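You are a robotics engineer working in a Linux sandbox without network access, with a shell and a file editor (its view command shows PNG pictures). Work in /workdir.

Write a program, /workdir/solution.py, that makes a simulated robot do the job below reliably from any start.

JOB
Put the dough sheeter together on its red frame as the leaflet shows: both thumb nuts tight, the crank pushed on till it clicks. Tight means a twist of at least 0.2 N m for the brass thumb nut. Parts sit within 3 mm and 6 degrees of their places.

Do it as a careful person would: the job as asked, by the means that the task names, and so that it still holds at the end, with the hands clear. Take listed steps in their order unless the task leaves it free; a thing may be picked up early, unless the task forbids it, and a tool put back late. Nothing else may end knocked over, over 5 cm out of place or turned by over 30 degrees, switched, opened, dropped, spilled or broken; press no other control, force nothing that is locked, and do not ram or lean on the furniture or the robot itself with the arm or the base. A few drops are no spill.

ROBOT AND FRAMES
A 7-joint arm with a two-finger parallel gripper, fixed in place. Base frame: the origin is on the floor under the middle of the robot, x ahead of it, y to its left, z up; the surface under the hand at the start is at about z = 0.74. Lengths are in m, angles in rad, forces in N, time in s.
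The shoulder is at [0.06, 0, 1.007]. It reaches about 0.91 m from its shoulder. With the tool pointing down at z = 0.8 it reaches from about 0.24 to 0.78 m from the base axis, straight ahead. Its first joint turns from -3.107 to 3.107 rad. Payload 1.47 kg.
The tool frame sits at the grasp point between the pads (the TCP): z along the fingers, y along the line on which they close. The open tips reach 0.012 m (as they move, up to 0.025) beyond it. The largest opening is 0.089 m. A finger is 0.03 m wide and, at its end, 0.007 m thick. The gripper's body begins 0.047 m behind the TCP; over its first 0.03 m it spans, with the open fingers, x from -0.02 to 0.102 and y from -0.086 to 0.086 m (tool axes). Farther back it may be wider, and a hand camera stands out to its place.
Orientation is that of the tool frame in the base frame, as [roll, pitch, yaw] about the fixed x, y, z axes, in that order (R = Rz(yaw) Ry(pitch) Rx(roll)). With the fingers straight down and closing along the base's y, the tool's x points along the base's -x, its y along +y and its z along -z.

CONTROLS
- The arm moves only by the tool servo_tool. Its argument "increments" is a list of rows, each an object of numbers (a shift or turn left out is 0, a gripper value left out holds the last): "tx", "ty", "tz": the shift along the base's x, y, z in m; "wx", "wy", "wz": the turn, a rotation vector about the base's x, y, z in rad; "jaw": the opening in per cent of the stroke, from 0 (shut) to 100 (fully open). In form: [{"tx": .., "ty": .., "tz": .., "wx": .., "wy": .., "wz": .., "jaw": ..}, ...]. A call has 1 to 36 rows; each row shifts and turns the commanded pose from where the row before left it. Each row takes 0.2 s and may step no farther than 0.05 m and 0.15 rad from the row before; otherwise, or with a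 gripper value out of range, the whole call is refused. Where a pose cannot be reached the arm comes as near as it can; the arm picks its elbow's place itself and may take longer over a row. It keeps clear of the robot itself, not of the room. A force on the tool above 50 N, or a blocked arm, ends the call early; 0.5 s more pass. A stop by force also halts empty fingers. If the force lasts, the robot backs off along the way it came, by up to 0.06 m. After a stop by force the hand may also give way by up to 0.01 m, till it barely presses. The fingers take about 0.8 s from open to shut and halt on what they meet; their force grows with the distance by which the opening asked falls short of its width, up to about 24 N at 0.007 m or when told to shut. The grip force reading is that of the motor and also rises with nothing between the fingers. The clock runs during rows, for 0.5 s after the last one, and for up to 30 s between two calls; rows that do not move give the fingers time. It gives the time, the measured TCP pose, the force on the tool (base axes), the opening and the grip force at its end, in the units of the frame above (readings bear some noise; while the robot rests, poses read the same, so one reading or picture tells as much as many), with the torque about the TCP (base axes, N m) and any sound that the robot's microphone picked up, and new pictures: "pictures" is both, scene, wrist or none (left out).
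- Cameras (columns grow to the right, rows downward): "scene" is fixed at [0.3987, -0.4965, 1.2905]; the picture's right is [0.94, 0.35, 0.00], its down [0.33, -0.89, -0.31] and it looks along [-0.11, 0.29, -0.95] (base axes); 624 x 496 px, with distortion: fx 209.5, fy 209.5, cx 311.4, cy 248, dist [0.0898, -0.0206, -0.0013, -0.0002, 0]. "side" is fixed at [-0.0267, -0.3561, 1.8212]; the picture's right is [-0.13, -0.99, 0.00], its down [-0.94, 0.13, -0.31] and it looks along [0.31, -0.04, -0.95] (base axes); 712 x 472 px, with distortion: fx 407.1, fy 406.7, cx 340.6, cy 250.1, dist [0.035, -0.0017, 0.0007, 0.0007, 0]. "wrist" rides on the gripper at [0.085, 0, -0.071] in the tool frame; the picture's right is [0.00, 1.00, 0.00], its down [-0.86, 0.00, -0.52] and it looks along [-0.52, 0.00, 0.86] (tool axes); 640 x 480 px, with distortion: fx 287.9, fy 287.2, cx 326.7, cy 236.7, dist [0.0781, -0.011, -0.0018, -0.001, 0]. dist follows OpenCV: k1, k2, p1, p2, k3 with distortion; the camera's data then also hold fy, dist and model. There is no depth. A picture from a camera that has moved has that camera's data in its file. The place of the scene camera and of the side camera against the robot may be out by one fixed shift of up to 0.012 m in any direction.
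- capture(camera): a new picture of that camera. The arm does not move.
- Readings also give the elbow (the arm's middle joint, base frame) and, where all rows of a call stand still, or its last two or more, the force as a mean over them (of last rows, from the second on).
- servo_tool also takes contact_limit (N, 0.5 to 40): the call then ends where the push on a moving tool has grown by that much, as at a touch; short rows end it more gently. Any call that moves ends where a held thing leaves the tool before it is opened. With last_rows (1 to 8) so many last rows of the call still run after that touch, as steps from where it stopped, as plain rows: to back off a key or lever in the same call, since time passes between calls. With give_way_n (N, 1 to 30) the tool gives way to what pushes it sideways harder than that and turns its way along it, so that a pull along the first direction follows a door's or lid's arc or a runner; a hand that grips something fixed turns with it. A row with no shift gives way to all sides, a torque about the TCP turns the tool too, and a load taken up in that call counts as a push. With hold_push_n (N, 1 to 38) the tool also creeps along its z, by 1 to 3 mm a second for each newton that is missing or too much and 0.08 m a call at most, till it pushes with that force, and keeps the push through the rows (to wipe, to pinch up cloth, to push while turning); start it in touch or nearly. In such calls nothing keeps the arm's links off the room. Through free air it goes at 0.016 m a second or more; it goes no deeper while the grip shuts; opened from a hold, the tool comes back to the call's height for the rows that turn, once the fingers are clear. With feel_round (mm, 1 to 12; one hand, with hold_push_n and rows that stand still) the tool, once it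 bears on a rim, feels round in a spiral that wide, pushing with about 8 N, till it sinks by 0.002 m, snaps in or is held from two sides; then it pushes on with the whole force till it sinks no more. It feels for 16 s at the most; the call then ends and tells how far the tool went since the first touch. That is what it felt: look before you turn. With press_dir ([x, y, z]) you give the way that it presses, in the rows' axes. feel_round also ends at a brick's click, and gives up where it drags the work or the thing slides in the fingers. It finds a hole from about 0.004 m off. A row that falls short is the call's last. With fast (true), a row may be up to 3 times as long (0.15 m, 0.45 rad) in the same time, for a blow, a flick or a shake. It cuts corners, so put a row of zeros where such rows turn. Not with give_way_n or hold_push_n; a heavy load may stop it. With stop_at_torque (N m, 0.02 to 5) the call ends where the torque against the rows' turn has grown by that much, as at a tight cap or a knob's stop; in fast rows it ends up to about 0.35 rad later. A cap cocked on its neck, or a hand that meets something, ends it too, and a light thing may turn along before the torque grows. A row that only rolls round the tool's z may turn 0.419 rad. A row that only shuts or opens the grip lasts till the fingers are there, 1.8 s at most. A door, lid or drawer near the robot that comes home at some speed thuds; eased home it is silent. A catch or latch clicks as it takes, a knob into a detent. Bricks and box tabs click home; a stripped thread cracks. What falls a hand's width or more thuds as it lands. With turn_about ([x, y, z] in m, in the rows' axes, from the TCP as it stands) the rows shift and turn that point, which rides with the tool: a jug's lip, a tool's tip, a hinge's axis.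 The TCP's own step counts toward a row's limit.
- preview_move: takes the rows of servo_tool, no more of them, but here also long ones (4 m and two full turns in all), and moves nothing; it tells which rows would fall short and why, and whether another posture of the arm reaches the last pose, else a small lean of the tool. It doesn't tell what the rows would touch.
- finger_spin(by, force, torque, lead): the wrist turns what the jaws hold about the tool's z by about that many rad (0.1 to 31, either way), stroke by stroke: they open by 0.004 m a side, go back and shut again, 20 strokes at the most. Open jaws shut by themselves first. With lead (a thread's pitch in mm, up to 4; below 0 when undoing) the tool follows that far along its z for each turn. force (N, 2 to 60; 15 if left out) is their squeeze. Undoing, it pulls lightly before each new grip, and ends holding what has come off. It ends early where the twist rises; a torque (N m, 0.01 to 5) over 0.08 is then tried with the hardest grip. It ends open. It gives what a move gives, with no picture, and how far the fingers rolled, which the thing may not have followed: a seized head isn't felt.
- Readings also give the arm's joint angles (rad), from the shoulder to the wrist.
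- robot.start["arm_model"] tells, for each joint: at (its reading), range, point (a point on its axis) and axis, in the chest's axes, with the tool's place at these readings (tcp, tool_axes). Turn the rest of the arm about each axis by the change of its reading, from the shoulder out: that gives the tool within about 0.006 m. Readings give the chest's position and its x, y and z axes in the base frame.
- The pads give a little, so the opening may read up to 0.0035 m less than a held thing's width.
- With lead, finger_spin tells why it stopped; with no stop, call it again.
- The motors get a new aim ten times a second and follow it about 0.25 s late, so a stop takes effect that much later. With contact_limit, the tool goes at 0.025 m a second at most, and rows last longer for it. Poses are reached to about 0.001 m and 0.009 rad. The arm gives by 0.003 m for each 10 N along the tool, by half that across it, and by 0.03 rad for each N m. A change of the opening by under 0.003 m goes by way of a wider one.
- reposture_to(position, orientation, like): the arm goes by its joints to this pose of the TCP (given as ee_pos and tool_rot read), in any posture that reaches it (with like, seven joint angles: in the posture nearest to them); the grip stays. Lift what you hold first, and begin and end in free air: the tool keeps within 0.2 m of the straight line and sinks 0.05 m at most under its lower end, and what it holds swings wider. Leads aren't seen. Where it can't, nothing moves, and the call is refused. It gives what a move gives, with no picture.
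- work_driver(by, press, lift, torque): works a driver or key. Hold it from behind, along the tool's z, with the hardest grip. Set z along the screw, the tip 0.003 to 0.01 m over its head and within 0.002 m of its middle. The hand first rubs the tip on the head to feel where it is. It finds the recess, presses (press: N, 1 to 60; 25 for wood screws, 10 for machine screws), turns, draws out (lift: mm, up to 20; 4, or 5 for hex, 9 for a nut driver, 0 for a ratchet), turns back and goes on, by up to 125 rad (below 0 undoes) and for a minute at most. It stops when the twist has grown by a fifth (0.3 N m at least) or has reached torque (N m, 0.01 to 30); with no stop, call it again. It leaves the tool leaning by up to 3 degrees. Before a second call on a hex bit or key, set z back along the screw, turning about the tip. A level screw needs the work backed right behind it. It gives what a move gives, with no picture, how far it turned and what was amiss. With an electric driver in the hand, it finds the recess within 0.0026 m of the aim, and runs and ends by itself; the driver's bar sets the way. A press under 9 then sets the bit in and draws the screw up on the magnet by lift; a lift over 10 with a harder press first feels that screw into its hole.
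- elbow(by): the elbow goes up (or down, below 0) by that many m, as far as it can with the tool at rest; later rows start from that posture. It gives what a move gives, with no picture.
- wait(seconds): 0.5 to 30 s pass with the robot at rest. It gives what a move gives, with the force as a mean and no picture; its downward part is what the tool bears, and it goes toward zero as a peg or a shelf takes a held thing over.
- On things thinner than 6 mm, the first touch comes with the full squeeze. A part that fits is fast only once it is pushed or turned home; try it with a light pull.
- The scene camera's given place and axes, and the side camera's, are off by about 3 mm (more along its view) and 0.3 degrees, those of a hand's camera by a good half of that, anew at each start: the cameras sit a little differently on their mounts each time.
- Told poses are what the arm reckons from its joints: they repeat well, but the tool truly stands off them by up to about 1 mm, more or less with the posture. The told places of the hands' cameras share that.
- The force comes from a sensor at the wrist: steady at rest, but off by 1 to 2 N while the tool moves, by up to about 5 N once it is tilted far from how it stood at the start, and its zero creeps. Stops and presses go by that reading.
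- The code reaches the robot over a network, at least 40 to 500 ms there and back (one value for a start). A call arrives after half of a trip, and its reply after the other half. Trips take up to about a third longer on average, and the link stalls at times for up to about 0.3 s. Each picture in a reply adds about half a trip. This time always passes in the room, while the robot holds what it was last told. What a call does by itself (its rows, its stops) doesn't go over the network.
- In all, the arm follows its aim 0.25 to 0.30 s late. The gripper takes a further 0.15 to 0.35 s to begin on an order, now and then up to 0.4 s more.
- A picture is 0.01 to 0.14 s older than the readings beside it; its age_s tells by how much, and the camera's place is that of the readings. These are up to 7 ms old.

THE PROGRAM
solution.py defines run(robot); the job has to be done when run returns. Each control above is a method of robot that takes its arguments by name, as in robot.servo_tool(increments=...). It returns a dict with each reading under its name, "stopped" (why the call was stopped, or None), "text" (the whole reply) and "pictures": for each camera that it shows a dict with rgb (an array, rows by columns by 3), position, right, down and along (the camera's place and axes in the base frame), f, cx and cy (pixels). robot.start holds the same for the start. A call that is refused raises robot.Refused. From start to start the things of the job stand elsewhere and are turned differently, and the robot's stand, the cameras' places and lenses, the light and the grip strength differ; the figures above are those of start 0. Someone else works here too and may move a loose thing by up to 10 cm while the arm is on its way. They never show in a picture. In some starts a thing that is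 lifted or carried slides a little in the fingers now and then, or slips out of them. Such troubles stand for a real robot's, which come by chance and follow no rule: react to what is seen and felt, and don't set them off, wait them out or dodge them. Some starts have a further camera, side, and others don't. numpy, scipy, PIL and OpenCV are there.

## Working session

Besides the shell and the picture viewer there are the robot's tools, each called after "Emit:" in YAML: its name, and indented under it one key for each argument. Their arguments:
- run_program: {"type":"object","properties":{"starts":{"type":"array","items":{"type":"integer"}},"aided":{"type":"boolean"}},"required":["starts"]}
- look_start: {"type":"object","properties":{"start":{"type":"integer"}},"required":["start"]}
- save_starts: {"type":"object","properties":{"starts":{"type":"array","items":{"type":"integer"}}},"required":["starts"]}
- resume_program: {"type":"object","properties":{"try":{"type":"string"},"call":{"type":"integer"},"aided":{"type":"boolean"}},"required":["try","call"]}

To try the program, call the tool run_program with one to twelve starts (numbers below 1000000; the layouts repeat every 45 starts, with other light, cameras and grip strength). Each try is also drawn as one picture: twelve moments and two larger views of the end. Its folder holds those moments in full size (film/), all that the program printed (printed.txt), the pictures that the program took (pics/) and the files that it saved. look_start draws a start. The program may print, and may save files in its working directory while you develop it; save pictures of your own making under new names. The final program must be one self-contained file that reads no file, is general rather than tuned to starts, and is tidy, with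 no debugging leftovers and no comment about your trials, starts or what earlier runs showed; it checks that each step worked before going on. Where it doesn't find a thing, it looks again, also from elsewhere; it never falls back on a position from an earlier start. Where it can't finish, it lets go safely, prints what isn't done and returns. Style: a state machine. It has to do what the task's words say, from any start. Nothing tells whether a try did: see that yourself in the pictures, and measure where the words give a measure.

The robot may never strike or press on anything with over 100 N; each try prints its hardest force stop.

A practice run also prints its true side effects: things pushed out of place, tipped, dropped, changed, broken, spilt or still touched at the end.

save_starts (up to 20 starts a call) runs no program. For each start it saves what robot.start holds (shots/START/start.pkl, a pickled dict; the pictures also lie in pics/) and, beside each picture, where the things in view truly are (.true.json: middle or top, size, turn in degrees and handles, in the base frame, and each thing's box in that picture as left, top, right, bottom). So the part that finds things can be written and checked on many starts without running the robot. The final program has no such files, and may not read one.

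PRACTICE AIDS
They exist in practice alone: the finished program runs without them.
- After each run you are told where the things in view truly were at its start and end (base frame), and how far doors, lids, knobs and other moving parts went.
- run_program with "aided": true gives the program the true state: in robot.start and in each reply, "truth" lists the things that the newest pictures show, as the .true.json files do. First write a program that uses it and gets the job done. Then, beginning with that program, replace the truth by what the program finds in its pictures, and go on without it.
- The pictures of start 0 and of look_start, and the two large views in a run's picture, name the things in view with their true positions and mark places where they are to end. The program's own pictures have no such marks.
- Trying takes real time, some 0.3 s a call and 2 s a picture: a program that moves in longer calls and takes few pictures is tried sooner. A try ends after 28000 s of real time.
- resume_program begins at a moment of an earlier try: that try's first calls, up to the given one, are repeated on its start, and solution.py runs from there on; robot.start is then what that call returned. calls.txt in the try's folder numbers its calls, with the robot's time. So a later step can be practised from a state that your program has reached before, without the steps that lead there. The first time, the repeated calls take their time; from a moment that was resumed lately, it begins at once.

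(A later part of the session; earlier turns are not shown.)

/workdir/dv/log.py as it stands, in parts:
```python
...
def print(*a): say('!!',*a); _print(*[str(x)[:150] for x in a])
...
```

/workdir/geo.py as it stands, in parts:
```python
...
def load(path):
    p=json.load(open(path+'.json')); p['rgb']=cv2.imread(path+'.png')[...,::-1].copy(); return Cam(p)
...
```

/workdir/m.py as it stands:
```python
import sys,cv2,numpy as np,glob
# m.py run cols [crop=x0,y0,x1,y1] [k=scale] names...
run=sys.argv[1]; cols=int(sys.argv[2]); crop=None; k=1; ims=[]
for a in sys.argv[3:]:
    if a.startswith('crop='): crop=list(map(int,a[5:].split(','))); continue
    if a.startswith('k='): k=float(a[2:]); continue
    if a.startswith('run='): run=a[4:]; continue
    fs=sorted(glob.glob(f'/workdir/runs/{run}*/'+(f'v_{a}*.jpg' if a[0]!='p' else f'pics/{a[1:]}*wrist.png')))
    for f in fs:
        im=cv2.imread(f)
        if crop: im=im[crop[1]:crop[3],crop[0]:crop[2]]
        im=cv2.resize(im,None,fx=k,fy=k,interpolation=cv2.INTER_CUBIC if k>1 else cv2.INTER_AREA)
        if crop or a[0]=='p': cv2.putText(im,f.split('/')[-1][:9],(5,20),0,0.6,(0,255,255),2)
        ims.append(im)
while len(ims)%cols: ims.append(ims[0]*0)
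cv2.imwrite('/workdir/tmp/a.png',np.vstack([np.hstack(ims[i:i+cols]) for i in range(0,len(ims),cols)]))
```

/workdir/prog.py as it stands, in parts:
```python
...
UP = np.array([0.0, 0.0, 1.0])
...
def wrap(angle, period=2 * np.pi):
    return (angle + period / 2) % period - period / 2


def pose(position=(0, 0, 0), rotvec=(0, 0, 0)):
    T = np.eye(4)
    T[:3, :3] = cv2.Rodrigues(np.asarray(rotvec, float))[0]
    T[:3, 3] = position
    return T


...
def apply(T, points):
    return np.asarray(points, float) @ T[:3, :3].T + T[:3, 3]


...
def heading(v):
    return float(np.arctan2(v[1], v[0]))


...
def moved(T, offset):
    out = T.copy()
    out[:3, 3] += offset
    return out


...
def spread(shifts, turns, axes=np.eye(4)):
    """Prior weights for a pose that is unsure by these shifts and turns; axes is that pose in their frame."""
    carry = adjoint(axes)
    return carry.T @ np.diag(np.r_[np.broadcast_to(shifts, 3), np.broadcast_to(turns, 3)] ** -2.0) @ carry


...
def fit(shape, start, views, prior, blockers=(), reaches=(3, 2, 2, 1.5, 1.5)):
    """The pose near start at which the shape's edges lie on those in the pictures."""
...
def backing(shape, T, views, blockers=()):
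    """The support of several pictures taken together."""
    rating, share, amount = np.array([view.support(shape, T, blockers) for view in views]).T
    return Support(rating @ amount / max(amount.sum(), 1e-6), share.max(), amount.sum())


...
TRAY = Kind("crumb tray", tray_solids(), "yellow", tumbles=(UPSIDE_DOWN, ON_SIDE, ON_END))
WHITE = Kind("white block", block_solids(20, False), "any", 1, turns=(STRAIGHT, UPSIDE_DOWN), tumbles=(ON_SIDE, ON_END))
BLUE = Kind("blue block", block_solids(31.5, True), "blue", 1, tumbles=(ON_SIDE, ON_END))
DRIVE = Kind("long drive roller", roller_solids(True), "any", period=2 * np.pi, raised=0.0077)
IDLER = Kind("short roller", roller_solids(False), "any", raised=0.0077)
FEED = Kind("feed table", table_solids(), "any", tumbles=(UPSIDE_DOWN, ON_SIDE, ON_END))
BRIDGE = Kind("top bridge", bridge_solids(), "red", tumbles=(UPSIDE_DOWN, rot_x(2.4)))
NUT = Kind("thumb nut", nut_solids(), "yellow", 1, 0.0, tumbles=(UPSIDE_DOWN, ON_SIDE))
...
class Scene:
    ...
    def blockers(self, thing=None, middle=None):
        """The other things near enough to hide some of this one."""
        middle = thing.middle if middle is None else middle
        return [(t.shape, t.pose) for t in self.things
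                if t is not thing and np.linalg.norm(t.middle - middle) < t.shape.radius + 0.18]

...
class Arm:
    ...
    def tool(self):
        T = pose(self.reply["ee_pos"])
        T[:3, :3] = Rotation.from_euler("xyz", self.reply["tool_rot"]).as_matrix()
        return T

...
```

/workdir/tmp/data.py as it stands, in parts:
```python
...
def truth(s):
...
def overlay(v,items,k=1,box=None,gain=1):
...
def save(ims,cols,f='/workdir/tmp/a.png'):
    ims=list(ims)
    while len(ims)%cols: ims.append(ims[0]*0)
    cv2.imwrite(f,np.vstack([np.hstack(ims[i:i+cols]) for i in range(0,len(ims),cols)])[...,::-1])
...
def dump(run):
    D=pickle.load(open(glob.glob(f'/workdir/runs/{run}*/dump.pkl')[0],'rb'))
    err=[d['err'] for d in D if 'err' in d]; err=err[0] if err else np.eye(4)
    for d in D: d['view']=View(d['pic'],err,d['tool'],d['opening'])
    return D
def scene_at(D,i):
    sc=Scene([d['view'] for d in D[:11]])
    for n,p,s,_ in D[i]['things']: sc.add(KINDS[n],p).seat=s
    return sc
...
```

```bash
cd /workdir; cat src/d_vision.py
```

```text
# ---------------------------------------------------------------- pictures

Outline = collections.namedtuple("Outline", "index pixels normals weights share")
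Support = collections.namedtuple("Support", "rating share amount")

EDGE_BY_CHANCE = 30
MAP_CORNER, MAP_CELL, MAP_SIZE = np.array([-0.5, -1.05]), 0.003, (540, 700)


@functools.cache
def undistortion(lens, size):
    fx, fy, cx, cy = lens[:4]
    K = np.array([[fx, 0, cx], [0, fy, cy], [0, 0, 1]])
    return cv2.initUndistortRectifyMap(K, np.array(lens[4:]), None, K, size, cv2.CV_32F)


def blur(image, sigma):
    return cv2.GaussianBlur(image, (0, 0), sigma)


def disc(radius):
    return cv2.getStructuringElement(cv2.MORPH_ELLIPSE, (2 * radius + 1, 2 * radius + 1))


def ramp(values, low, high):
    return np.clip((values - low) / (high - low), 0, 1)


class View:
    """A picture of the hand camera, freed of distortion, with the camera's pose."""

    def __init__(self, picture, camera_error, tool, opening):
        lens = (picture["f"], picture["fy"], picture["cx"], picture["cy"], *np.ravel(picture["dist"]).tolist())
        self.height, self.width = picture["rgb"].shape[:2]
        columns, rows = undistortion(lens, (self.width, self.height))
        self.focal, self.centre = np.array(lens[:2]), np.array(lens[2:4])
        self.image = blur(cv2.remap(picture["rgb"].astype(np.float32), columns, rows, cv2.INTER_CUBIC), 0.5)
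        inside = (columns > 1) & (columns < self.width - 2) & (rows > 1) & (rows < 0.92 * self.height)
        self.usable = cv2.erode(inside.astype(np.uint8), disc(3), borderValue=0) > 0
        self.told = pose(picture["position"])
        self.told[:3, :3] = Rotation.from_matrix(
            np.array([picture["right"], picture["down"], picture["along"]]).T).as_matrix()
        self.pose = self.told @ camera_error
        self.tool, self.hand = tool, fingers_at(opening)
        self.tints, self.widened = {}, {}

    @property
    def eye(self):
        return self.pose[:3, 3]

    def pixels(self, points):
        local = apply(inv(self.pose), points)
        return local[..., :2] / np.maximum(local[..., 2:], 0.005) * self.focal + self.centre

    def cells(self, points, offsets):
        """The column and row of each point under each offset, held to the picture's border."""
        x, y, z = (apply(inv(self.pose), points).T.astype(np.float32)[:, None, :]
                   + (offsets @ self.pose[:3, :3]).T.astype(np.float32)[:, :, None])
        z = np.maximum(z, 0.005)
        return [np.clip(c / z * np.float32(self.focal[k]) + np.float32(self.centre[k] + 0.5), 0, size - 1).astype(int)
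                for k, (c, size) in enumerate(((x, self.width), (y, self.height)))]

    def on_level(self, pixels, z):
        """Where the rays through these pixels meet the height z."""
        flat = (np.atleast_2d(pixels) - self.centre) / self.focal
        rays = np.c_[flat, np.ones(len(flat))] @ self.pose[:3, :3].T
        return self.eye + rays * (z - self.eye[2]) / np.minimum(rays[:, 2:], -0.05)

    def at(self, image, pixels):
        """The image's values at these pixels, and 0 outside it."""
        u, v = np.round(pixels).astype(int).T
        inside = (u >= 0) & (u < self.width) & (v >= 0) & (v < self.height)
        return image[v * inside, u * inside] * inside

    def covers(self, point, radius):
        """Whether a good part of a ball round the point shows."""
        ring = point + 0.6 * radius * np.array([[0, 0, 0], [1, 0, 0], [-1, 0, 0], [0, 1, 0], [0, -1, 0]])
        return self.at(self.clear, self.pixels(ring)).sum() >= 2

    def silhouette(self, shape, T, grow=0):
        mask = np.zeros((self.height, self.width), np.uint8)
        for solid in shape.solids:
            points = apply(T, solid)
            if apply(inv(self.pose), points)[:, 2].min() > 0.005:
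                cv2.fillConvexPoly(mask, cv2.convexHull(self.pixels(points).round().astype(np.int32)), 1)
        return cv2.dilate(mask, disc(grow)) > 0

    def clear(self):
        """The pixels that the hand does not cover."""
        return self.usable & ~self.silhouette(self.hand, self.tool, 4)

    def slopes(self):
        smooth = blur(self.image, 0.5)
        return [cv2.Sobel(smooth, cv2.CV_32F, dx, 1 - dx, scale=1 / 8) for dx in (1, 0)]

    def steepness(self):
        return np.sqrt(sum(slope ** 2 for slope in self.slopes()).sum(axis=2))

    def edge_maps(self):
        """For each of twelve directions, how well each pixel passes for an edge across it, in per cent."""
        gx, gy = self.slopes()
        xx, xy, yy = ((a * b).sum(axis=2) for a, b in ((gx, gx), (gx, gy), (gy, gy)))
        maps = []
        for angle in np.arange(12) * np.pi / 12:
            c, s = np.float32(np.cos(angle)), np.float32(np.sin(angle))
            square = np.maximum(c * c * xx + 2 * c * s * xy + s * s * yy, 0)
            across, along = np.sqrt(square), np.sqrt(np.maximum(xx + yy - square, 0))
            line = cv2.line(np.zeros((3, 3), np.uint8), (round(1 - c), round(1 - s)), (round(1 + c), round(1 + s)), 1)
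            crest = across / (cv2.dilate(across, line) + 1e-3)
            straight = ramp(across / (across + along + 1e-3), 0.55, 0.75)
            maps.append((100 * ramp(across, 2.5, 9) * straight * ramp(crest, 0.45, 0.9) + 0.5).astype(np.uint8))
        return np.array(maps)

    def evidence(self, grow):
        """The edge maps, widened: above 0 for an edge, below 0 for none, 0 where nothing shows."""
        if grow not in self.widened:
            kernel = np.ones((grow + 1, grow + 1), np.uint8)
            maps = np.array([cv2.dilate(m, kernel) for m in self.edge_maps], np.int8)
            self.widened = dict(list(self.widened.items())[-1:]) | {grow: (maps - EDGE_BY_CHANCE) * self.clear}
        return self.widened[grow]

    def chroma(self):
        logs = np.log(np.maximum(blur(self.image, 0.8), 0) + 4)
        return logs[..., [0, 2]] - logs[..., [1]]

    def dark(self):
        brightness = self.image.max(axis=2)
        return cv2.dilate((brightness < 0.3 * np.median(brightness)).astype(np.float32), disc(2))

    def tint(self, name, table_chroma):
        """How well each pixel goes with a colour, judged against that of the table."""
        if name not in self.tints:
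            red, blue = np.moveaxis(self.chroma - table_chroma, 2, 0)
            if name == "red":
                fit_ = ramp(red, 0.45, 0.6) * ramp(blue, -0.25, -0.15)
            elif name == "blue":
                fit_ = ramp(blue - red, 0.4, 0.6) * ramp(blue, 0.2, 0.3)
            elif name == "yellow":
                fit_ = ramp(-blue, 0.4, 0.55)
            elif name == "brown":
                fit_ = ramp(red, 0.12, 0.2) * ramp(-blue, 0.05, 0.12) * ramp(blue, -0.6, -0.45)
            elif name == "green":
                fit_ = ramp(-red, 0.25, 0.4) * ramp(-blue, -0.25, -0.15)
            elif name == "bare":
                fit_ = (blur(np.hypot(red, blue), 1.5) < 0.06) & (blur(self.steepness, 1.5) < 5.5)
            else:
                busy = cv2.morphologyEx((self.steepness > 9).astype(np.float32), cv2.MORPH_CLOSE, disc(3))
                fit_ = np.maximum(busy, ramp(blur(np.hypot(red, blue), 1.0), 0.05, 0.1))
            self.tints[name] = (fit_ * self.clear).astype(np.float16)
        return self.tints[name].astype(np.float32)

    def from_above(self, image, z):
        """The image laid on the height z, in the cells of the table's map."""
        seen = inv(self.pose) @ shift(*MAP_CORNER, z)
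        K = np.array([[self.focal[0], 0, self.centre[0]], [0, self.focal[1], self.centre[1]], [0, 0, 1]])
        H = K @ np.c_[seen[:3, :2] * MAP_CELL, seen[:3, 3]]
        flat = cv2.warpPerspective(image.astype(np.float32), H, MAP_SIZE, flags=cv2.WARP_INVERSE_MAP | 1)
        return flat * (np.add.outer(H[2, 1] * np.arange(MAP_SIZE[1]), H[2, 0] * np.arange(MAP_SIZE[0])) > -H[2, 2])

    def outline(self, shape, T, blockers=(), most=900):
        """The shape's edge points that show in the picture."""
        index = shape.edges_seen(apply(inv(T), self.eye), most)
        points = apply(T, shape.points[index])
        pixels = self.pixels(points)
        keep = self.at(self.usable, pixels) & ((points - self.eye) @ self.pose[:3, 2] > 0.03)
        for other, place, margin in [(self.hand, self.tool, 0.0015)] + [(s, P, -2e-4) for s, P in blockers]:
            if keep.any():
                keep[keep] = ~other.hides(apply(inv(place), points[keep]), apply(inv(place), self.eye), margin)
        share = keep.sum() / max(len(keep), 1)
        index, points, pixels = index[keep], points[keep], pixels[keep]
        along = self.pixels(points + shape.lengths[index, None] * shape.tangents[index] @ T[:3, :3].T) - pixels
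        lengths = np.linalg.norm(along, axis=1) + 1e-9
        return Outline(index, pixels, along[:, ::-1] * [1, -1] / lengths[:, None], np.minimum(lengths / 4, 1), share)

    def nearest_edges(self, pixels, normals, reach):
        """How far along each normal the picture's nearest edge lies, and how strong it is."""
        steps = np.arange(-reach - 1.5, reach + 1.51, 0.5)
        line = pixels[:, None] + normals[:, None] * steps[None, :, None]
        profile = 0
        for aside in (-1.5, 0, 1.5):
            spots = (line + aside * (normals[:, ::-1] * [-1, 1])[:, None]).astype(np.float32)
            profile = profile + cv2.remap(self.image, spots[..., 0], spots[..., 1], cv2.INTER_CUBIC) / 3
        slope, steps = np.linalg.norm(profile[:, 2:] - profile[:, :-2], axis=2), steps[2:-2]
        before, here, after = slope[:, :-2], slope[:, 1:-1], slope[:, 2:]
        merit = (here >= np.maximum(before, after)) * np.minimum(here, 25) * np.exp(-(steps / reach) ** 2)
        pick = np.arange(len(pixels)), merit.argmax(axis=1)
        a, b, c = before[pick], here[pick], after[pick]
        offsets = steps[pick[1]] + np.clip(0.25 * (a - c) / np.minimum(a - 2 * b + c, -1e-6), -0.5, 0.5)
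        return offsets, b * (merit[pick] > 0)

    def equations(self, shape, T, blockers, reach):
        """The normal equations for a small (shift, turn) of T in its own axes."""
        index, pixels, normals, weights, _ = self.outline(shape, T, blockers)
        if len(index) == 0:
            return np.zeros((6, 6)), np.zeros(6)
        offsets, strengths = self.nearest_edges(pixels, normals, reach)
        weights = weights * ramp(strengths, 3, 13) / (1 + (offsets / (0.35 * reach)) ** 2)
        seen = inv(self.pose) @ T
        local = apply(seen, shape.points[index])
        flat = normals * self.focal / local[:, 2:]
        pull = np.c_[flat, -np.sum(flat * local[:, :2], axis=1) / local[:, 2]] @ seen[:3, :3]
        J = np.c_[pull, np.cross(shape.points[index], pull)]
        return J.T @ (J * weights[:, None]), J.T @ (weights * offsets)

    def support(self, shape, T, blockers=()):
        """How far above chance the picture bears out the edges that show, their share of all, and their amount."""
        _, pixels, normals, weights, share = self.outline(shape, T, blockers)
        if len(pixels) < 8:
            return Support(0.0, 0.0, 0.0)
        offsets, _ = self.nearest_edges(pixels, normals, 2)
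        u, v = np.round(pixels + normals * np.clip(offsets, -0.8, 0.8)[:, None]).astype(int).T
        found = np.average(self.edge_maps[direction_bins(normals), v, u], weights=weights)
        return Support((float(found) - EDGE_BY_CHANCE) / 100, share, weights.sum())


def direction_bins(normals):
    return np.round(np.arctan2(normals[:, 1], normals[:, 0]) * 12 / np.pi).astype(int) % 12


def spread(shifts, turns, axes=np.eye(4)):
    """Prior weights for a pose that is unsure by these shifts and turns; axes is that pose in their frame."""
    carry = adjoint(axes)
    return carry.T @ np.diag(np.r_[np.broadcast_to(shifts, 3), np.broadcast_to(turns, 3)] ** -2.0) @ carry


def level_freedom(T):
    """Prior weights for a thing that can only slide and turn on a level surface."""
    return spread((0.01, 0.01, 1e-4), (1e-3, 1e-3, 0.3), moved(T, -T[:3, 3]))


def fit(shape, start, views, prior, blockers=(), reaches=(3, 2, 2, 1.5, 1.5)):
    """The pose near start at which the shape's edges lie on those in the pictures."""
    T = start
    for reach in reaches:
        H, g = prior.copy(), -prior @ twist_of(inv(start) @ T)
        for view in views:
            dH, dg = view.equations(shape, T, blockers, reach)
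            H, g = H + dH, g + dg
        step = np.linalg.solve(H, g)
        T = T @ pose(step[:3], step[3:])
    return T


def backing(shape, T, views, blockers=()):
    """The support of several pictures taken together."""
    rating, share, amount = np.array([view.support(shape, T, blockers) for view in views]).T
    return Support(rating @ amount / max(amount.sum(), 1e-6), share.max(), amount.sum())


def calibrate(shape, start, views):
    """Fits the camera's offset on its mount together with one thing's pose; gives both."""
    views = [view for view in views if view.covers(apply(start, shape.middle), shape.radius)]
    starts = [start @ rot_z(yaw) for yaw in np.linspace(-0.016, 0.016, 5)]
    seen = [fit(shape, scan(shape, starts, [view], grid_of(0.009, 0.001), 0.001)[0][1], [view],
                spread(0.004, (0.004, 0.004, 0.05))) for view in views]
    T, error = start, np.eye(4)
    prior = np.zeros((12, 12))
    prior[:6, :6], prior[6:, 6:] = level_freedom(start), spread((0.002, 0.002, 0.005), 0.004)
    for reach in (2, 3, 3, 2, 2, 1.5, 1.5):
        H, g = prior.copy(), -prior @ np.r_[twist_of(inv(start) @ T), twist_of(error)]
        for view, place in zip(views, seen):
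            view.pose = view.told @ error
            dH, dg = view.equations(shape, place, (), reach)
            dg = dg + dH @ twist_of(inv(T) @ place)
            carry = -adjoint(inv(T) @ view.pose)
            slack = dH @ carry @ np.linalg.inv(carry.T @ dH @ carry + spread(0.0004, 0.001)) @ carry.T
            both = np.c_[np.eye(6), carry]
            H, g = H + both.T @ (dH - slack @ dH) @ both, g + both.T @ (dg - slack @ dg)
        step = np.linalg.solve(H, g)
        T, error = T @ pose(step[:3], step[3:6]), error @ pose(step[6:9], step[9:])
        seen = [T] * len(views)
    return T, error


def grid_of(span, step, axes=((1, 0, 0), (0, 1, 0))):
    """Offsets that fill a disc in the plane of two axes."""
    line = np.arange(-round(span / step), round(span / step) + 1) * step
    return np.array([(a, b) for a in line for b in line if np.hypot(a, b) <= span + step / 2]) @ np.array(axes)


def scan(shape, starts, views, grid, step, tints=None, blockers=()):
    """Tries each start under each offset of the grid; gives each one's best (score, pose), best first."""
    found = []
    for T in starts:
        edges, colour, shown = np.zeros((3, len(grid)))
        for n, view in enumerate(views):
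            index = shape.edges_seen(apply(inv(T), view.eye), 220)
            if blockers:
                index = view.outline(shape, T, blockers, 400)[0]
            if len(index) < 8:
                continue
            points = apply(T, shape.points[index])
            along = view.pixels(points + 1e-4 * shape.tangents[index] @ T[:3, :3].T) - view.pixels(points)
            distance = np.median(np.linalg.norm(points - view.eye, axis=1))
            maps = view.evidence(int(np.clip(round(step * view.focal[0] / distance), 1, 12)))
            u, v = view.cells(points, grid)
            edges += maps[direction_bins(along[:, ::-1] * [1, -1]), v, u].mean(axis=1) / 100
            shown += view.clear[v, u].mean(axis=1)
            if tints:
                u, v = view.cells(apply(T, shape.inner[:30]), grid)
                colour += ((tints[n][v, u] - 0.5) * view.clear[v, u]).mean(axis=1)
        scores = (edges + 0.4 * colour) / (shown + 0.3)
        found.append((scores.max(), moved(T, grid[scores.argmax()])))
    return sorted(found, key=first, reverse=True)
```

```bash
cd /workdir; cat tmp/data.py; python3 m.py 033_start10 3 080 084 085
```

```text
import sys; sys.path.insert(0,'/workdir')
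from prog import *
import pickle,json,glob
STARTS=[0,1,2,3,6,7,8,9,10,11,12,13]
def toolof(r):
    T=pose(r['ee_pos']); T[:3,:3]=Rotation.from_euler('xyz',r['tool_rot']).as_matrix(); return T
def viewof(r,err=np.eye(4)): return View(r['pictures']['wrist'],err,toolof(r),r['gripper_width'])
def survey(s):
    st,log=pickle.load(open(sorted(glob.glob(f'/workdir/runs/*_start{s}/survey.pkl'))[-1],'rb'))
    return st,[viewof(r) for r in log]
def truth(s):
    best={}
    L=max((json.load(open(f))['things'] for f in glob.glob(f'/workdir/shots/{s}/pics/*.true.json')),key=len)
    out=[]
    for t in L:
        n=t['name']; c=t['centre']; T=pose((c[0],c[1],0.74),(0,0,np.radians(t['yaw'])))
        k={'sheeter frame':'frame','crumb tray':'tray','long drive roller':'drive','short roller':'idler','white bearing block':'white','blue gap block':'blue','feed table':'table','top bridge':'bridge','brass thumb nut':'nut','crank':'crank'}[n]
        if k=='white' and t['tilt']>90: T=T@shift(0,0,0.02)@rot_x(np.pi)
        if k=='crank': T=T@shift(-0.02)
        if k=='drive': T=T@rot_z(-np.pi/2)@shift(-0.011,0,0.0227)
        if k=='idler': T=T@rot_z(-np.pi/2)@shift(0,0,0.0227)
        out.append((k,T))
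    return out
SH=dict(frame=Shape(frame_solids()),tray=Shape(tray_solids()),drive=Shape(roller_solids(True)),idler=Shape(roller_solids(False)),white=Shape(block_solids(20,False),1),blue=Shape(block_solids(31.5,True),1),table=Shape(table_solids()),bridge=Shape(bridge_solids()),nut=Shape(nut_solids(),1),crank=Shape(crank_solids(),1.5))
def overlay(v,items,k=1,box=None,gain=1):
    im=np.clip(v.image*gain,0,255).astype(np.uint8); x0,y0=0,0
    if box is not None: x0,y0,x1,y1=box; im=im[y0:y1,x0:x1]
    im=cv2.resize(im,None,fx=k,fy=k,interpolation=cv2.INTER_CUBIC)
    for it in items:
        S,T=it[:2]; px=v.outline(S,T,it[2] if len(it)>2 else ())[1]
        for p in px:
            q=(p-[x0,y0]+0.5)*k-0.5; cv2.circle(im,(int(q[0]*16),int(q[1]*16)),8,(0,255,0),-1,cv2.LINE_AA,4)
    return im
def save(ims,cols,f='/workdir/tmp/a.png'):
    ims=list(ims)
    while len(ims)%cols: ims.append(ims[0]*0)
    cv2.imwrite(f,np.vstack([np.hstack(ims[i:i+cols]) for i in range(0,len(ims),cols)])[...,::-1])
np.set_printoptions(precision=2,suppress=True,linewidth=200)
KINDS={k.name:k for k in (FRAME,LEAFLET,REST,TIN,TRAY,WHITE,BLUE,DRIVE,IDLER,FEED,BRIDGE,NUT,CRANK)}
def dump(run):
    D=pickle.load(open(glob.glob(f'/workdir/runs/{run}*/dump.pkl')[0],'rb'))
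    err=[d['err'] for d in D if 'err' in d]; err=err[0] if err else np.eye(4)
    for d in D: d['view']=View(d['pic'],err,d['tool'],d['opening'])
    return D
def scene_at(D,i):
    sc=Scene([d['view'] for d in D[:11]])
    for n,p,s,_ in D[i]['things']: sc.add(KINDS[n],p).seat=s
    return sc
def chain(run):
    return Kinematics(pickle.load(open('/workdir/shots/2/start.pkl','rb')))
def job_at(run,call):
    import os; cwd=os.getcwd(); os.chdir('/workdir/tmp')
    import solution as S; os.chdir(cwd)
    class R: start=pickle.load(open('/workdir/shots/2/start.pkl','rb')); Refused=KeyError
    job=S.Job(R); S.thaw(job,pickle.load(open(glob.glob(f'/workdir/runs/{run}*/st_{call}.pkl')[0],'rb'))); return S,job
def mapim(S,job,spots=()):
    sc=job.scene; im=np.dstack([sc.top*80+sc.bare*80]*3).astype(np.uint8)
    for t in sc.things:
        for p in apply(t.pose,t.shape.probes): cv2.circle(im,((p[:2]-MAP_CORNER)/MAP_CELL).astype(int).tolist(),1,(255,255,0) if t is job.part else (255,0,0),-1)
    for p in spots: cv2.circle(im,((p[:2]-MAP_CORNER)/MAP_CELL).astype(int).tolist(),4,(0,255,0),-1)
    cv2.circle(im,((-MAP_CORNER)/MAP_CELL).astype(int).tolist(),6,(0,0,255),-1)
    return im[::-1]
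```

View /workdir/tmp/a.png

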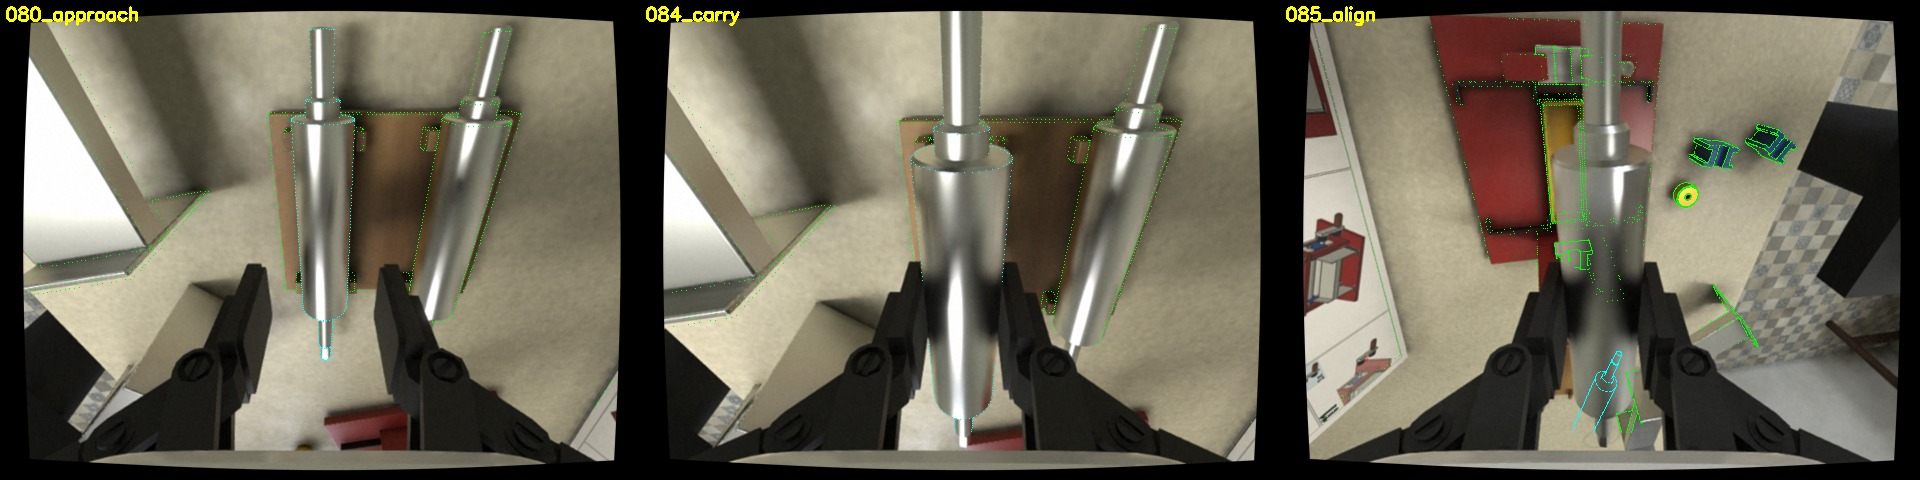

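```bash
cd /workdir/tmp; cat > t51.py <<'EOF'
from data import *
ENTRY={TRAY:.0066,WHITE:.0207,DRIVE:.009,BLUE:.0522,IDLER:.009,FEED:.0066,BRIDGE:.0236,NUT:.0158}
def stray(shape,A,B): return np.linalg.norm(apply(A,shape.corners)-apply(B,shape.corners),axis=1).max()*1000
def ev(sc,part,views):
    bl=sc.blockers(part); sh=part.shape; seat=sc.things[0].pose@part.seat
    r0=backing(sh,seat,views,bl)
    Tt=fit(sh,seat,views,spread(0.0001,0.002),bl,(2,1.5,1.5)); rt=backing(sh,Tt,views,bl).rating
    Ts=fit(sh,seat,views,spread(0.001,0.02),bl); rs=backing(sh,Ts,views,bl).rating
    others=[fit(sh,moved(seat,h*UP),views,spread(0.003,0.1),bl,(5,4,3,2,2,1.5)) for h in np.arange(0,ENTRY[part.kind]+0.004,0.004)]
    ro,To=max(((backing(sh,T,views,bl).rating,T) for T in others),key=first)
    return f'{part.kind.name[:10]:10s} n{r0.amount:4.0f} exact {r0.rating:.2f} tight {rt:.2f} {stray(sh,Tt,seat):.1f} seated {rs:.2f} {stray(sh,Ts,seat):.1f} free {ro:.2f} {stray(sh,To,seat):.1f} mid {(apply(To,sh.middle)-apply(seat,sh.middle))*1000}'
for run in sys.argv[1:]:
    D=dump(run); print(run)
    for i,d in enumerate(D):
        if d.get('state')=='check':
            sc=scene_at(D,i); part=[t for t,x in zip(sc.things,d['things']) if x[3]]
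            if part and part[0].seat is not None and part[0].kind in(FEED,TRAY,IDLER,DRIVE,BRIDGE): print(' ',d['call'],ev(sc,part[0],[d['view']]))
        if d.get('state')=='review':
            sc=scene_at(D,i)
            for t in sc.things:
                if t.seat is not None and t.kind in(FEED,IDLER): print('  R',ev(sc,t,[x['view'] for x in D[i-2:i+1]]))
EOF
export OMP_NUM_THREADS=1; (python3 t51.py 033_start4 033_start6 033_start7 > o1.txt 2>&1 & python3 t51.py 033_start8 033_start9 023_start1/ > o2.txt 2>&1; wait); cat o1.txt o2.txt
```

```text
033_start4
  55 crumb tray n 220 exact 0.57 tight 0.61 0.2 seated 0.63 1.9 free 0.62 3.0 mid [-0.28 -0.5  -1.27]
  101 long drive n 182 exact 0.45 tight 0.45 0.2 seated 0.46 1.8 free 0.45 4.1 mid [ 0.44 -0.12  1.02]
  146 short roll n 185 exact 0.48 tight 0.51 0.3 seated 0.52 0.8 free 0.52 1.8 mid [-0.1   0.41 -0.58]
  200 feed table n 300 exact 0.41 tight 0.44 0.4 seated 0.51 2.3 free 0.53 11.3 mid [-1.49 -3.08  5.15]
  222 feed table n 314 exact 0.56 tight 0.56 0.2 seated 0.58 0.8 free 0.59 1.2 mid [ 0.01 -0.15 -1.03]
  R short roll n 383 exact 0.40 tight 0.44 0.3 seated 0.47 1.3 free 0.47 1.7 mid [0.83 0.43 0.6 ]
  R feed table n 677 exact 0.17 tight 0.19 0.5 seated 0.32 2.9 free 0.55 9.4 mid [-1.4  -2.6   3.93]
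  R feed table n 675 exact 0.50 tight 0.51 0.5 seated 0.51 1.0 free 0.51 1.1 mid [ 0.02  0.39 -0.52]
  240 top bridge n 254 exact 0.25 tight 0.41 0.7 seated 0.52 1.4 free 0.52 1.4 mid [ 0.85 -0.77  0.57]
033_start6
  46 crumb tray n 221 exact 0.53 tight 0.56 0.3 seated 0.61 2.0 free 0.62 2.5 mid [-0.95  0.7   1.26]
  94 long drive n 182 exact 0.36 tight 0.38 0.2 seated 0.38 1.6 free 0.47 4.0 mid [ 0.42 -0.76 -1.89]
  174 short roll n 183 exact 0.42 tight 0.43 0.2 seated 0.45 0.8 free 0.45 0.8 mid [ 0.52  0.3  -0.15]
  300 feed table n 315 exact 0.54 tight 0.54 0.3 seated 0.53 0.8 free 0.54 0.8 mid [-0.2  -0.13 -0.3 ]
  316 feed table n 232 exact 0.42 tight 0.43 0.3 seated 0.44 0.9 free 0.47 2.6 mid [0.44 0.58 0.88]
  R short roll n 380 exact 0.35 tight 0.37 0.2 seated 0.41 1.7 free 0.41 1.7 mid [1.32 0.07 0.55]
  R feed table n 673 exact 0.46 tight 0.49 0.5 seated 0.51 1.7 free 0.51 2.2 mid [ 0.07  0.73 -0.62]
  R feed table n 672 exact 0.49 tight 0.50 0.5 seated 0.52 1.0 free 0.53 1.4 mid [ 0.75  0.31 -0.22]
  334 top bridge n 254 exact 0.40 tight 0.46 0.6 seated 0.51 1.2 free 0.51 1.2 mid [0.67 0.46 0.58]
033_start7
  57 crumb tray n 222 exact 0.63 tight 0.62 0.1 seated 0.63 0.8 free 0.64 1.9 mid [ 0.73 -0.44  0.6 ]
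  102 long drive n 183 exact 0.39 tight 0.41 0.1 seated 0.42 1.3 free 0.42 1.6 mid [ 0.08 -0.19 -0.9 ]
  148 short roll n 184 exact 0.44 tight 0.44 0.3 seated 0.47 1.1 free 0.46 1.3 mid [ 0.33  0.52 -0.39]
  194 feed table n 270 exact 0.49 tight 0.49 0.2 seated 0.50 1.4 free 0.51 1.8 mid [ 0.15 -0.44 -1.23]
  222 feed table n 261 exact 0.43 tight 0.44 0.5 seated 0.52 1.7 free 0.53 2.0 mid [-0.52  0.28 -0.88]
  R short roll n 369 exact 0.44 tight 0.45 0.3 seated 0.47 1.4 free 0.48 1.3 mid [0.88 0.2  0.91]
  R feed table n 677 exact 0.46 tight 0.46 0.6 seated 0.48 1.3 free 0.49 3.1 mid [0.44 0.91 0.91]
  R feed table n 614 exact 0.45 tight 0.50 0.5 seated 0.53 1.5 free 0.53 1.9 mid [-0.64  0.03 -0.66]
  240 top bridge n 255 exact 0.47 tight 0.53 0.5 seated 0.54 1.2 free 0.54 1.2 mid [ 0.55 -0.26  0.58]
033_start8
  46 crumb tray n 219 exact 0.56 tight 0.58 0.3 seated 0.63 1.1 free 0.63 2.0 mid [ 0.7  -0.39  0.49]
  92 long drive n 179 exact 0.46 tight 0.46 0.2 seated 0.48 3.8 free 0.49 7.7 mid [0.01 0.99 3.71]
  137 short roll n 182 exact 0.54 tight 0.54 0.2 seated 0.55 0.5 free 0.55 1.5 mid [0.04 0.32 0.4 ]
  190 feed table n 225 exact 0.38 tight 0.46 0.4 seated 0.47 1.0 free 0.47 1.2 mid [-0.62  0.08 -0.53]
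  220 feed table n 293 exact 0.53 tight 0.54 0.3 seated 0.57 1.9 free 0.59 2.5 mid [ 0.26  0.39 -0.3 ]
  R short roll n 374 exact 0.50 tight 0.49 0.2 seated 0.48 1.0 free 0.48 1.5 mid [0.18 0.54 0.56]
  R feed table n 586 exact 0.52 tight 0.54 0.4 seated 0.53 1.6 free 0.54 1.0 mid [ 0.22  0.09 -0.71]
  R feed table n 729 exact 0.47 tight 0.50 0.6 seated 0.52 1.4 free 0.52 1.7 mid [ 0.19  0.17 -0.45]
  238 top bridge n 255 exact 0.49 tight 0.48 0.3 seated 0.57 1.2 free 0.58 1.3 mid [-0.18 -0.73  0.71]
033_start9
  44 crumb tray n 216 exact 0.50 tight 0.51 0.2 seated 0.54 1.4 free 0.55 1.9 mid [ 0.53 -0.7   0.11]
  92 long drive n 184 exact 0.39 tight 0.39 0.2 seated 0.44 1.0 free 0.47 1.9 mid [ 0.33 -0.54 -0.85]
  137 short roll n 187 exact 0.48 tight 0.49 0.1 seated 0.53 1.0 free 0.53 1.2 mid [ 0.83 -0.1  -0.23]
  183 feed table n 328 exact 0.52 tight 0.53 0.3 seated 0.59 1.7 free 0.60 2.0 mid [ 0.32 -0.   -1.09]
  207 feed table n 236 exact 0.48 tight 0.48 0.3 seated 0.49 1.4 free 0.50 1.8 mid [ 0.11 -0.26 -0.75]
  R short roll n 384 exact 0.37 tight 0.39 0.2 seated 0.43 1.2 free 0.43 2.2 mid [ 1.12 -0.82  0.63]
  R feed table n 554 exact 0.43 tight 0.40 0.4 seated 0.42 1.2 free 0.46 2.7 mid [ 0.87  0.35 -0.27]
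  R feed table n 687 exact 0.47 tight 0.49 0.4 seated 0.48 1.5 free 0.49 2.0 mid [ 0.14 -0.1  -0.54]
  225 top bridge n 257 exact 0.41 tight 0.45 0.5 seated 0.54 1.5 free 0.54 1.5 mid [ 0.87 -0.22  0.84]
Traceback (most recent call last):
  File "/workdir/tmp/t51.py", line 13, in <module>
    D=dump(run); print(run)
  File "/workdir/tmp/data.py", line 41, in dump
    D=pickle.load(open(glob.glob(f'/workdir/runs/{run}*/dump.pkl')[0],'rb'))
                       ~~~~~~~~~~~~~~~~~~~~~~~~~~~~~~~~~~~~~~~~~~~^^^
IndexError: list index out of range
```

```bash
cd /workdir; python3 lg.py 033_start6 175-192 | cut -c1-250; python3 m.py 033_start6 3 176 180 182; cd tmp; python3 - <<'EOF'
from data import *
for run,s in (('033_start6',6),('033_start7',7),('033_start8',8),('033_start9',9),('033_start10',10)):
    D=pickle.load(open(f'/workdir/runs/{run}/dump.pkl','rb')); F=[T for k,T in truth(s) if k=='frame'][0]
    print(run,F[:3,3]*1000)
    for d in D:
        if d.get('state') in('survey','align','review'):
            T=d['things'][0][1]; print(f"{d['call']}:{((T-F)[:3,3]*1000).round(1)}{wrap(heading(T[:3,0])-heading(F[:3,0]),np.pi)*1000:.0f}".replace('  ',' '),end=' ')
    print()
EOF
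```

```text
##### 033_start6
 #175 t531.2 servo10 [466.3 -202.4 820.9] F [0.2 0.1 0.4] M [-0.01 0.04 0. ] w37.3  
 #176 t532.4 servo2 [466.2 -202.4 820.9] F [0.5 0.1 0.1] M [0.01 0.09 0. ] w37.3  PIC 
 look 0.48 [0.67 0.3 -0.01 0.05 -0.01 -1.69]
 plan 2.4 grasp 1.3 pick 0.4 tilt 20 open 37 place 0.8 tilt 20
== grasp white block cpu175 MB494
 #177 t537.1 servo1 [465.8 -201.7 801.3] F [0.4 0. 0.2] M [0.01 0.08 -0.01] w37.3  
 #178 t539.1 servo6 {cl: 8} [466.3 -201.8 775.4] F [0.5 0.4 0.2] M [-0.05 0.1 0. ] w37.3  
 #179 t540.6 servo1 [466.3 -201.9 775.5] F [0.6 -0.2 0.4] M [0.01 0.13 -0.02] w21.1  
 #180 t542.8 servo7 [466.6 -201.3 815.4] F [0.4 -0.1 -0.3] M [0.01 0.1 -0.01] w21.1  PIC 
== carry white block cpu175 MB494
 held 0.52 [-0.4 0.93 -0.39 -1.24 -0.11 0.38] [0.52 0.44 0.43 0.43 0.43]
 #181 t547.4 servo18 [492.9 67.7 955.7] F [0.7 -0.1 -0.3] M [0.04 0.12 -0.04] w21.1 q357 [0.27 -0.35 -1.1 ] el 1.3 PIC 
== align white block cpu175 MB494
 held 0.39 [-0.17 -0.68 -0.16 1.19 -0.01 0.13] [0.39 0.33 0.33 0.3 0.19]
 frame 0.38 249.81 [-0.07 -0.24 -0.01 0.06 -0.06 0.19]
 miss [-1.22 0.57 -85.14 3.44 3.76 -3.84]
 #182 t551.4 servo13 {cl: 8} [494.1 67.7 895.1] F [0.8 -0.3 0.2] M [0.09 0.13 -0.05] w21.1  PIC 
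 held 0.39 [-7.2 -0.44 5.33 0.02 243.24 0.54] [0.28 0.21 0.39 0.34 0.31]
 frame 0.34 262.17 [-0.02 -0.04 0.2 0.03 -0.1 0.56]
 miss [-0.39 9.2 -17.54 237.71 1.8 -0.17]
 #183 t553.6 servo4 {cl: 8} [494.8 80.2 895. ] F [0.5 -1.5 0.2] M [0.02 0.11 -0.05] w21.1  
== insert white block cpu176 MB494
 #184 t556.1 servo17 {cl: 6, give_way_n: 5.800467132901092} [494.9 79.8 886.9] F [0.8 -0.5 -0.2] M [0. 0.13 -0.05] w21.1  stopped in row 9: TOUCH
 lower [0.31 1.35 -18.04 -6.29 0.56 2.44]
 #185 t561.5 servo4 {press_dir: [-0.0, -0.0, -1.0], hold_push_n: 8, feel_round: 3} [494.4 75.6 872.2] F [1.1 -1.3 1. ] M [0.07 0.12 0.01] w21.1  the tool went since the first touch: [-0.0007, -0.0043, -0.0144] | stopped in row 4: it sank and bears ag
 felt [-0.15 6.09 -5.07 -52.29 0.64 2.57]
 #186 t563.0 servo4 {press_dir: [-0.0, -0.0, -1.0], hold_push_n: 1} [494.4 75.6 872.6] F [0.4 -0.4 0.8] M [0.07 0.11 -0.01] w21.1  
 felt [-0.15 6.09 -5.47 -52.29 0.64 2.57]
!! white block, insert: it did not reach its seat
== recover white block cpu176 MB494
 #187 t565.0 servo6 [494.2 75.3 898.2] F [0.7 -0.4 -0.3] M [0.08 0.13 -0.07] w21.1  
 #188 t566.5 servo3 [494.2 75.4 930.2] F [1. -0.3 -0.4] M [0.05 0.16 -0.1 ] w21.1  
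== carry white block cpu176 MB494
 #189 t567.5 servo1 [494.3 75.3 929.8] F [0.8 -0.2 -0.1] M [0.07 0.14 -0.08] w21.1  PIC 
 held 0.43 [0.19 0.25 0.18 -0.5 0.03 0.21] [0.43 0.35 0.3 0.34 0.31]
 #190 t569.1 servo3 [494.5 80.8 960.3] F [0.5 -0.2 -0.1] M [0.05 0.11 -0.06] w21.1  PIC 
== align white block cpu177 MB494
 held 0.37 [-0.1 -0.22 -0.09 -0.07 0.04 0.37] [0.37 0.29 0.22 0.2 0.3 ]
 frame 0.34 199.5 [0.18 0.13 -0.03 0.03 -0.01 -0.18]
 miss [-0.08 0.23 -91.08 0.82 1.35 1.4 ]
 #191 t573.4 servo15 {cl: 8} [494.7 80.3 894.4] F [0.8 -2.3 0.8] M [-0.03 0.11 -0.04] w21.1  PIC 
 held 0.46 [0.26 0.11 0.25 -0.11 0.07 0.11] [0.46 0.38 0.44 0.32 0.4 ]
 frame 0.29 227.62 [-0.38 -0.3 0.12 0.06 -0.01 0.2 ]
 miss [0. 0.87 -24.78 -1.05 1.52 2.63]
 #192 t575.0 servo2 {cl: 8} [494.4 80.3 894.6] F [1. -3.6 0. ] M [-0.03 0.13 -0.06] w21.1  
== insert white block cpu178 MB494
033_start6 [575.  45. 740.]
29:[-1.5 -2. -0. ]-1 37:[-0.6 -1.5 0.1]-2 54:[-1.5 -1.8 0.4]-1 69:[-1.3 -2.1 -0.1]-0 87:[-1. -1.9 0.2]-1 102:[-1.6 -2.1 0.4]-1 132:[-1.3 -2.2 -0. ]-0 148:[-1.3 -1.7 0.1]-1 167:[-1.1 -1.8 0.1]-1 182:[-1.1 -1.6 0.3]-0 191:[-0.9 -1.5 0.4]-0 213:[-1. -1.7 0.4]-0 222:[-1.3 -1.7 0.5]-0 250:[-1.5 -2.3 0.1]0 266:[-1. -1.8 0.4]1 275:[-1. -1.7 0.4]1 292:[-1.5 -1.3 0.3]1 308:[-1.3 -1.5 0.3]1 319:[-1.5 -2.  0.1]0 327:[-0.7 -2.  0.1]0 342:[-1.6 -1.8 0.2]-0 363:[-1.3 -1.8 0.2]-0 438:[-1.3 -1.9 0. ]-1 
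033_start7 [538. -22. 740.]
27:[-0.8 0.6 -0. ]-6 50:[-0.4 0.7 0.1]-6 65:[-0.6 1.1 0. ]-7 80:[-0.5 0.7 -0.1]-7 95:[-0.7 0.8 0.1]-7 110:[-0.8 1. -0. ]-6 126:[-0.6 0.9 -0. ]-6 141:[-0.6 0.8 -0.1]-6 156:[-0.6 1.  0.3]-6 171:[-0.8 0.8 0.2]-6 186:[-0.6 0.8 0.3]-6 214:[-0.6 0.7 0.2]-6 225:[-0.8 0.7 0.1]-6 233:[-0.6 0.6 -0. ]-6 248:[-0.4 0.6 -0.1]-6 
033_start8 [597. 160. 740.]
31:[ 2. -0.7 -0.1]-1 39:[ 2. -1. -0.3]-1 54:[ 1.7 -1.2 0.1]-1 69:[ 2.1 -1.  0. ]-2 85:[ 2. -0.9 -0.2]-2 100:[ 1.9 -1.  0. ]-1 115:[ 2.4 -0.8 0.1]-2 130:[ 2.2 -0.8 -0.1]-2 152:[ 1.7 -1.1 0.1]-2 167:[ 2.3 -0.8 -0.1]-1 182:[ 2.1 -0.9 -0.1]-0 212:[ 1.5 -1.2 -0.1]-1 223:[ 2. -0.3 -0.1]-1 231:[ 2.2 -0.5 -0.2]-2 246:[ 2.3 -0.7 -0.3]-1 264:[ 2.3 -0.9 -0.1]-1 294:[ 1.5 -1.  0.2]-1 
033_start9 [487.  82. 740.]
27:[ 0.7 -0.4 0.1]-7 35:[ 0.9 -0.6 -0.1]-7 52:[ 1. -0.5 0.2]-8 69:[ 1.3 -0.1 0.2]-7 85:[ 0.9 -0.4 0.2]-7 100:[ 1.1 -0.5 0.5]-7 115:[ 1.2 -0.2 0.3]-6 130:[ 0.9 -0.4 -0. ]-7 145:[ 1. -0.3 0.4]-7 160:[ 1.1 -0.7 0.4]-7 175:[ 0.8 -1.1 0.3]-7 191:[1.5 0.2 0.2]-2 199:[ 1.1 -0.2 -0. ]-4 210:[ 0.8 -0.4 0. ]-6 218:[ 1. -0.8 -0. ]-6 233:[ 0.8 -0.7 -0. ]-7 253:[ 1.1 -0.3 -0.1]-8 288:[ 0.9 -0.3 0.1]-7 
033_start10 [674. -16. 740.]
31:[-0.6 -0.3 -0.1]7 39:[-0.3 -0.5 -0.2]6 56:[ 0.1 -0.1 -0.2]7 71:[ 0. -0.3 0.4]7 85:[ 0.1 -0.3 0.4]7 
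```

View /workdir/tmp/a.png

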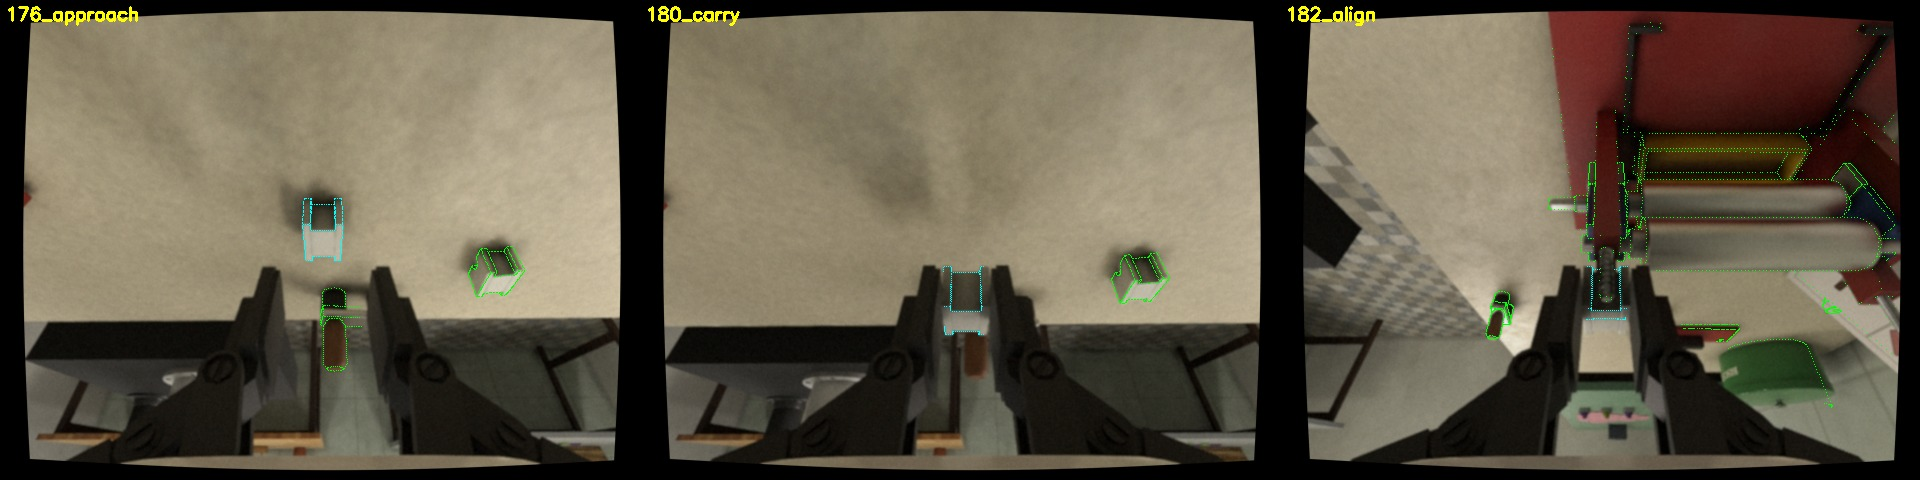

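```bash
cd /workdir/tmp; cat > t52.py <<'EOF'
from data import *
D=dump('033_start6'); by={d['call']:d for d in D}
h0=by[180]['held']; h1=by[182]['held']; ims=[]
for c in (180,181,182,189):
    v=by[c]['view']; box=(270,240,390,350)
    ims+= [overlay(v,[],4,box,2.0),overlay(v,[(WHITE.shape,v.tool@h0)],4,box,2.0),overlay(v,[(WHITE.shape,v.tool@h1)],4,box,2.0)]
save([ims[i*3+j] for j in range(3) for i in range(4)],4)
EOF
python3 t52.py
```

```text
(no output)
```

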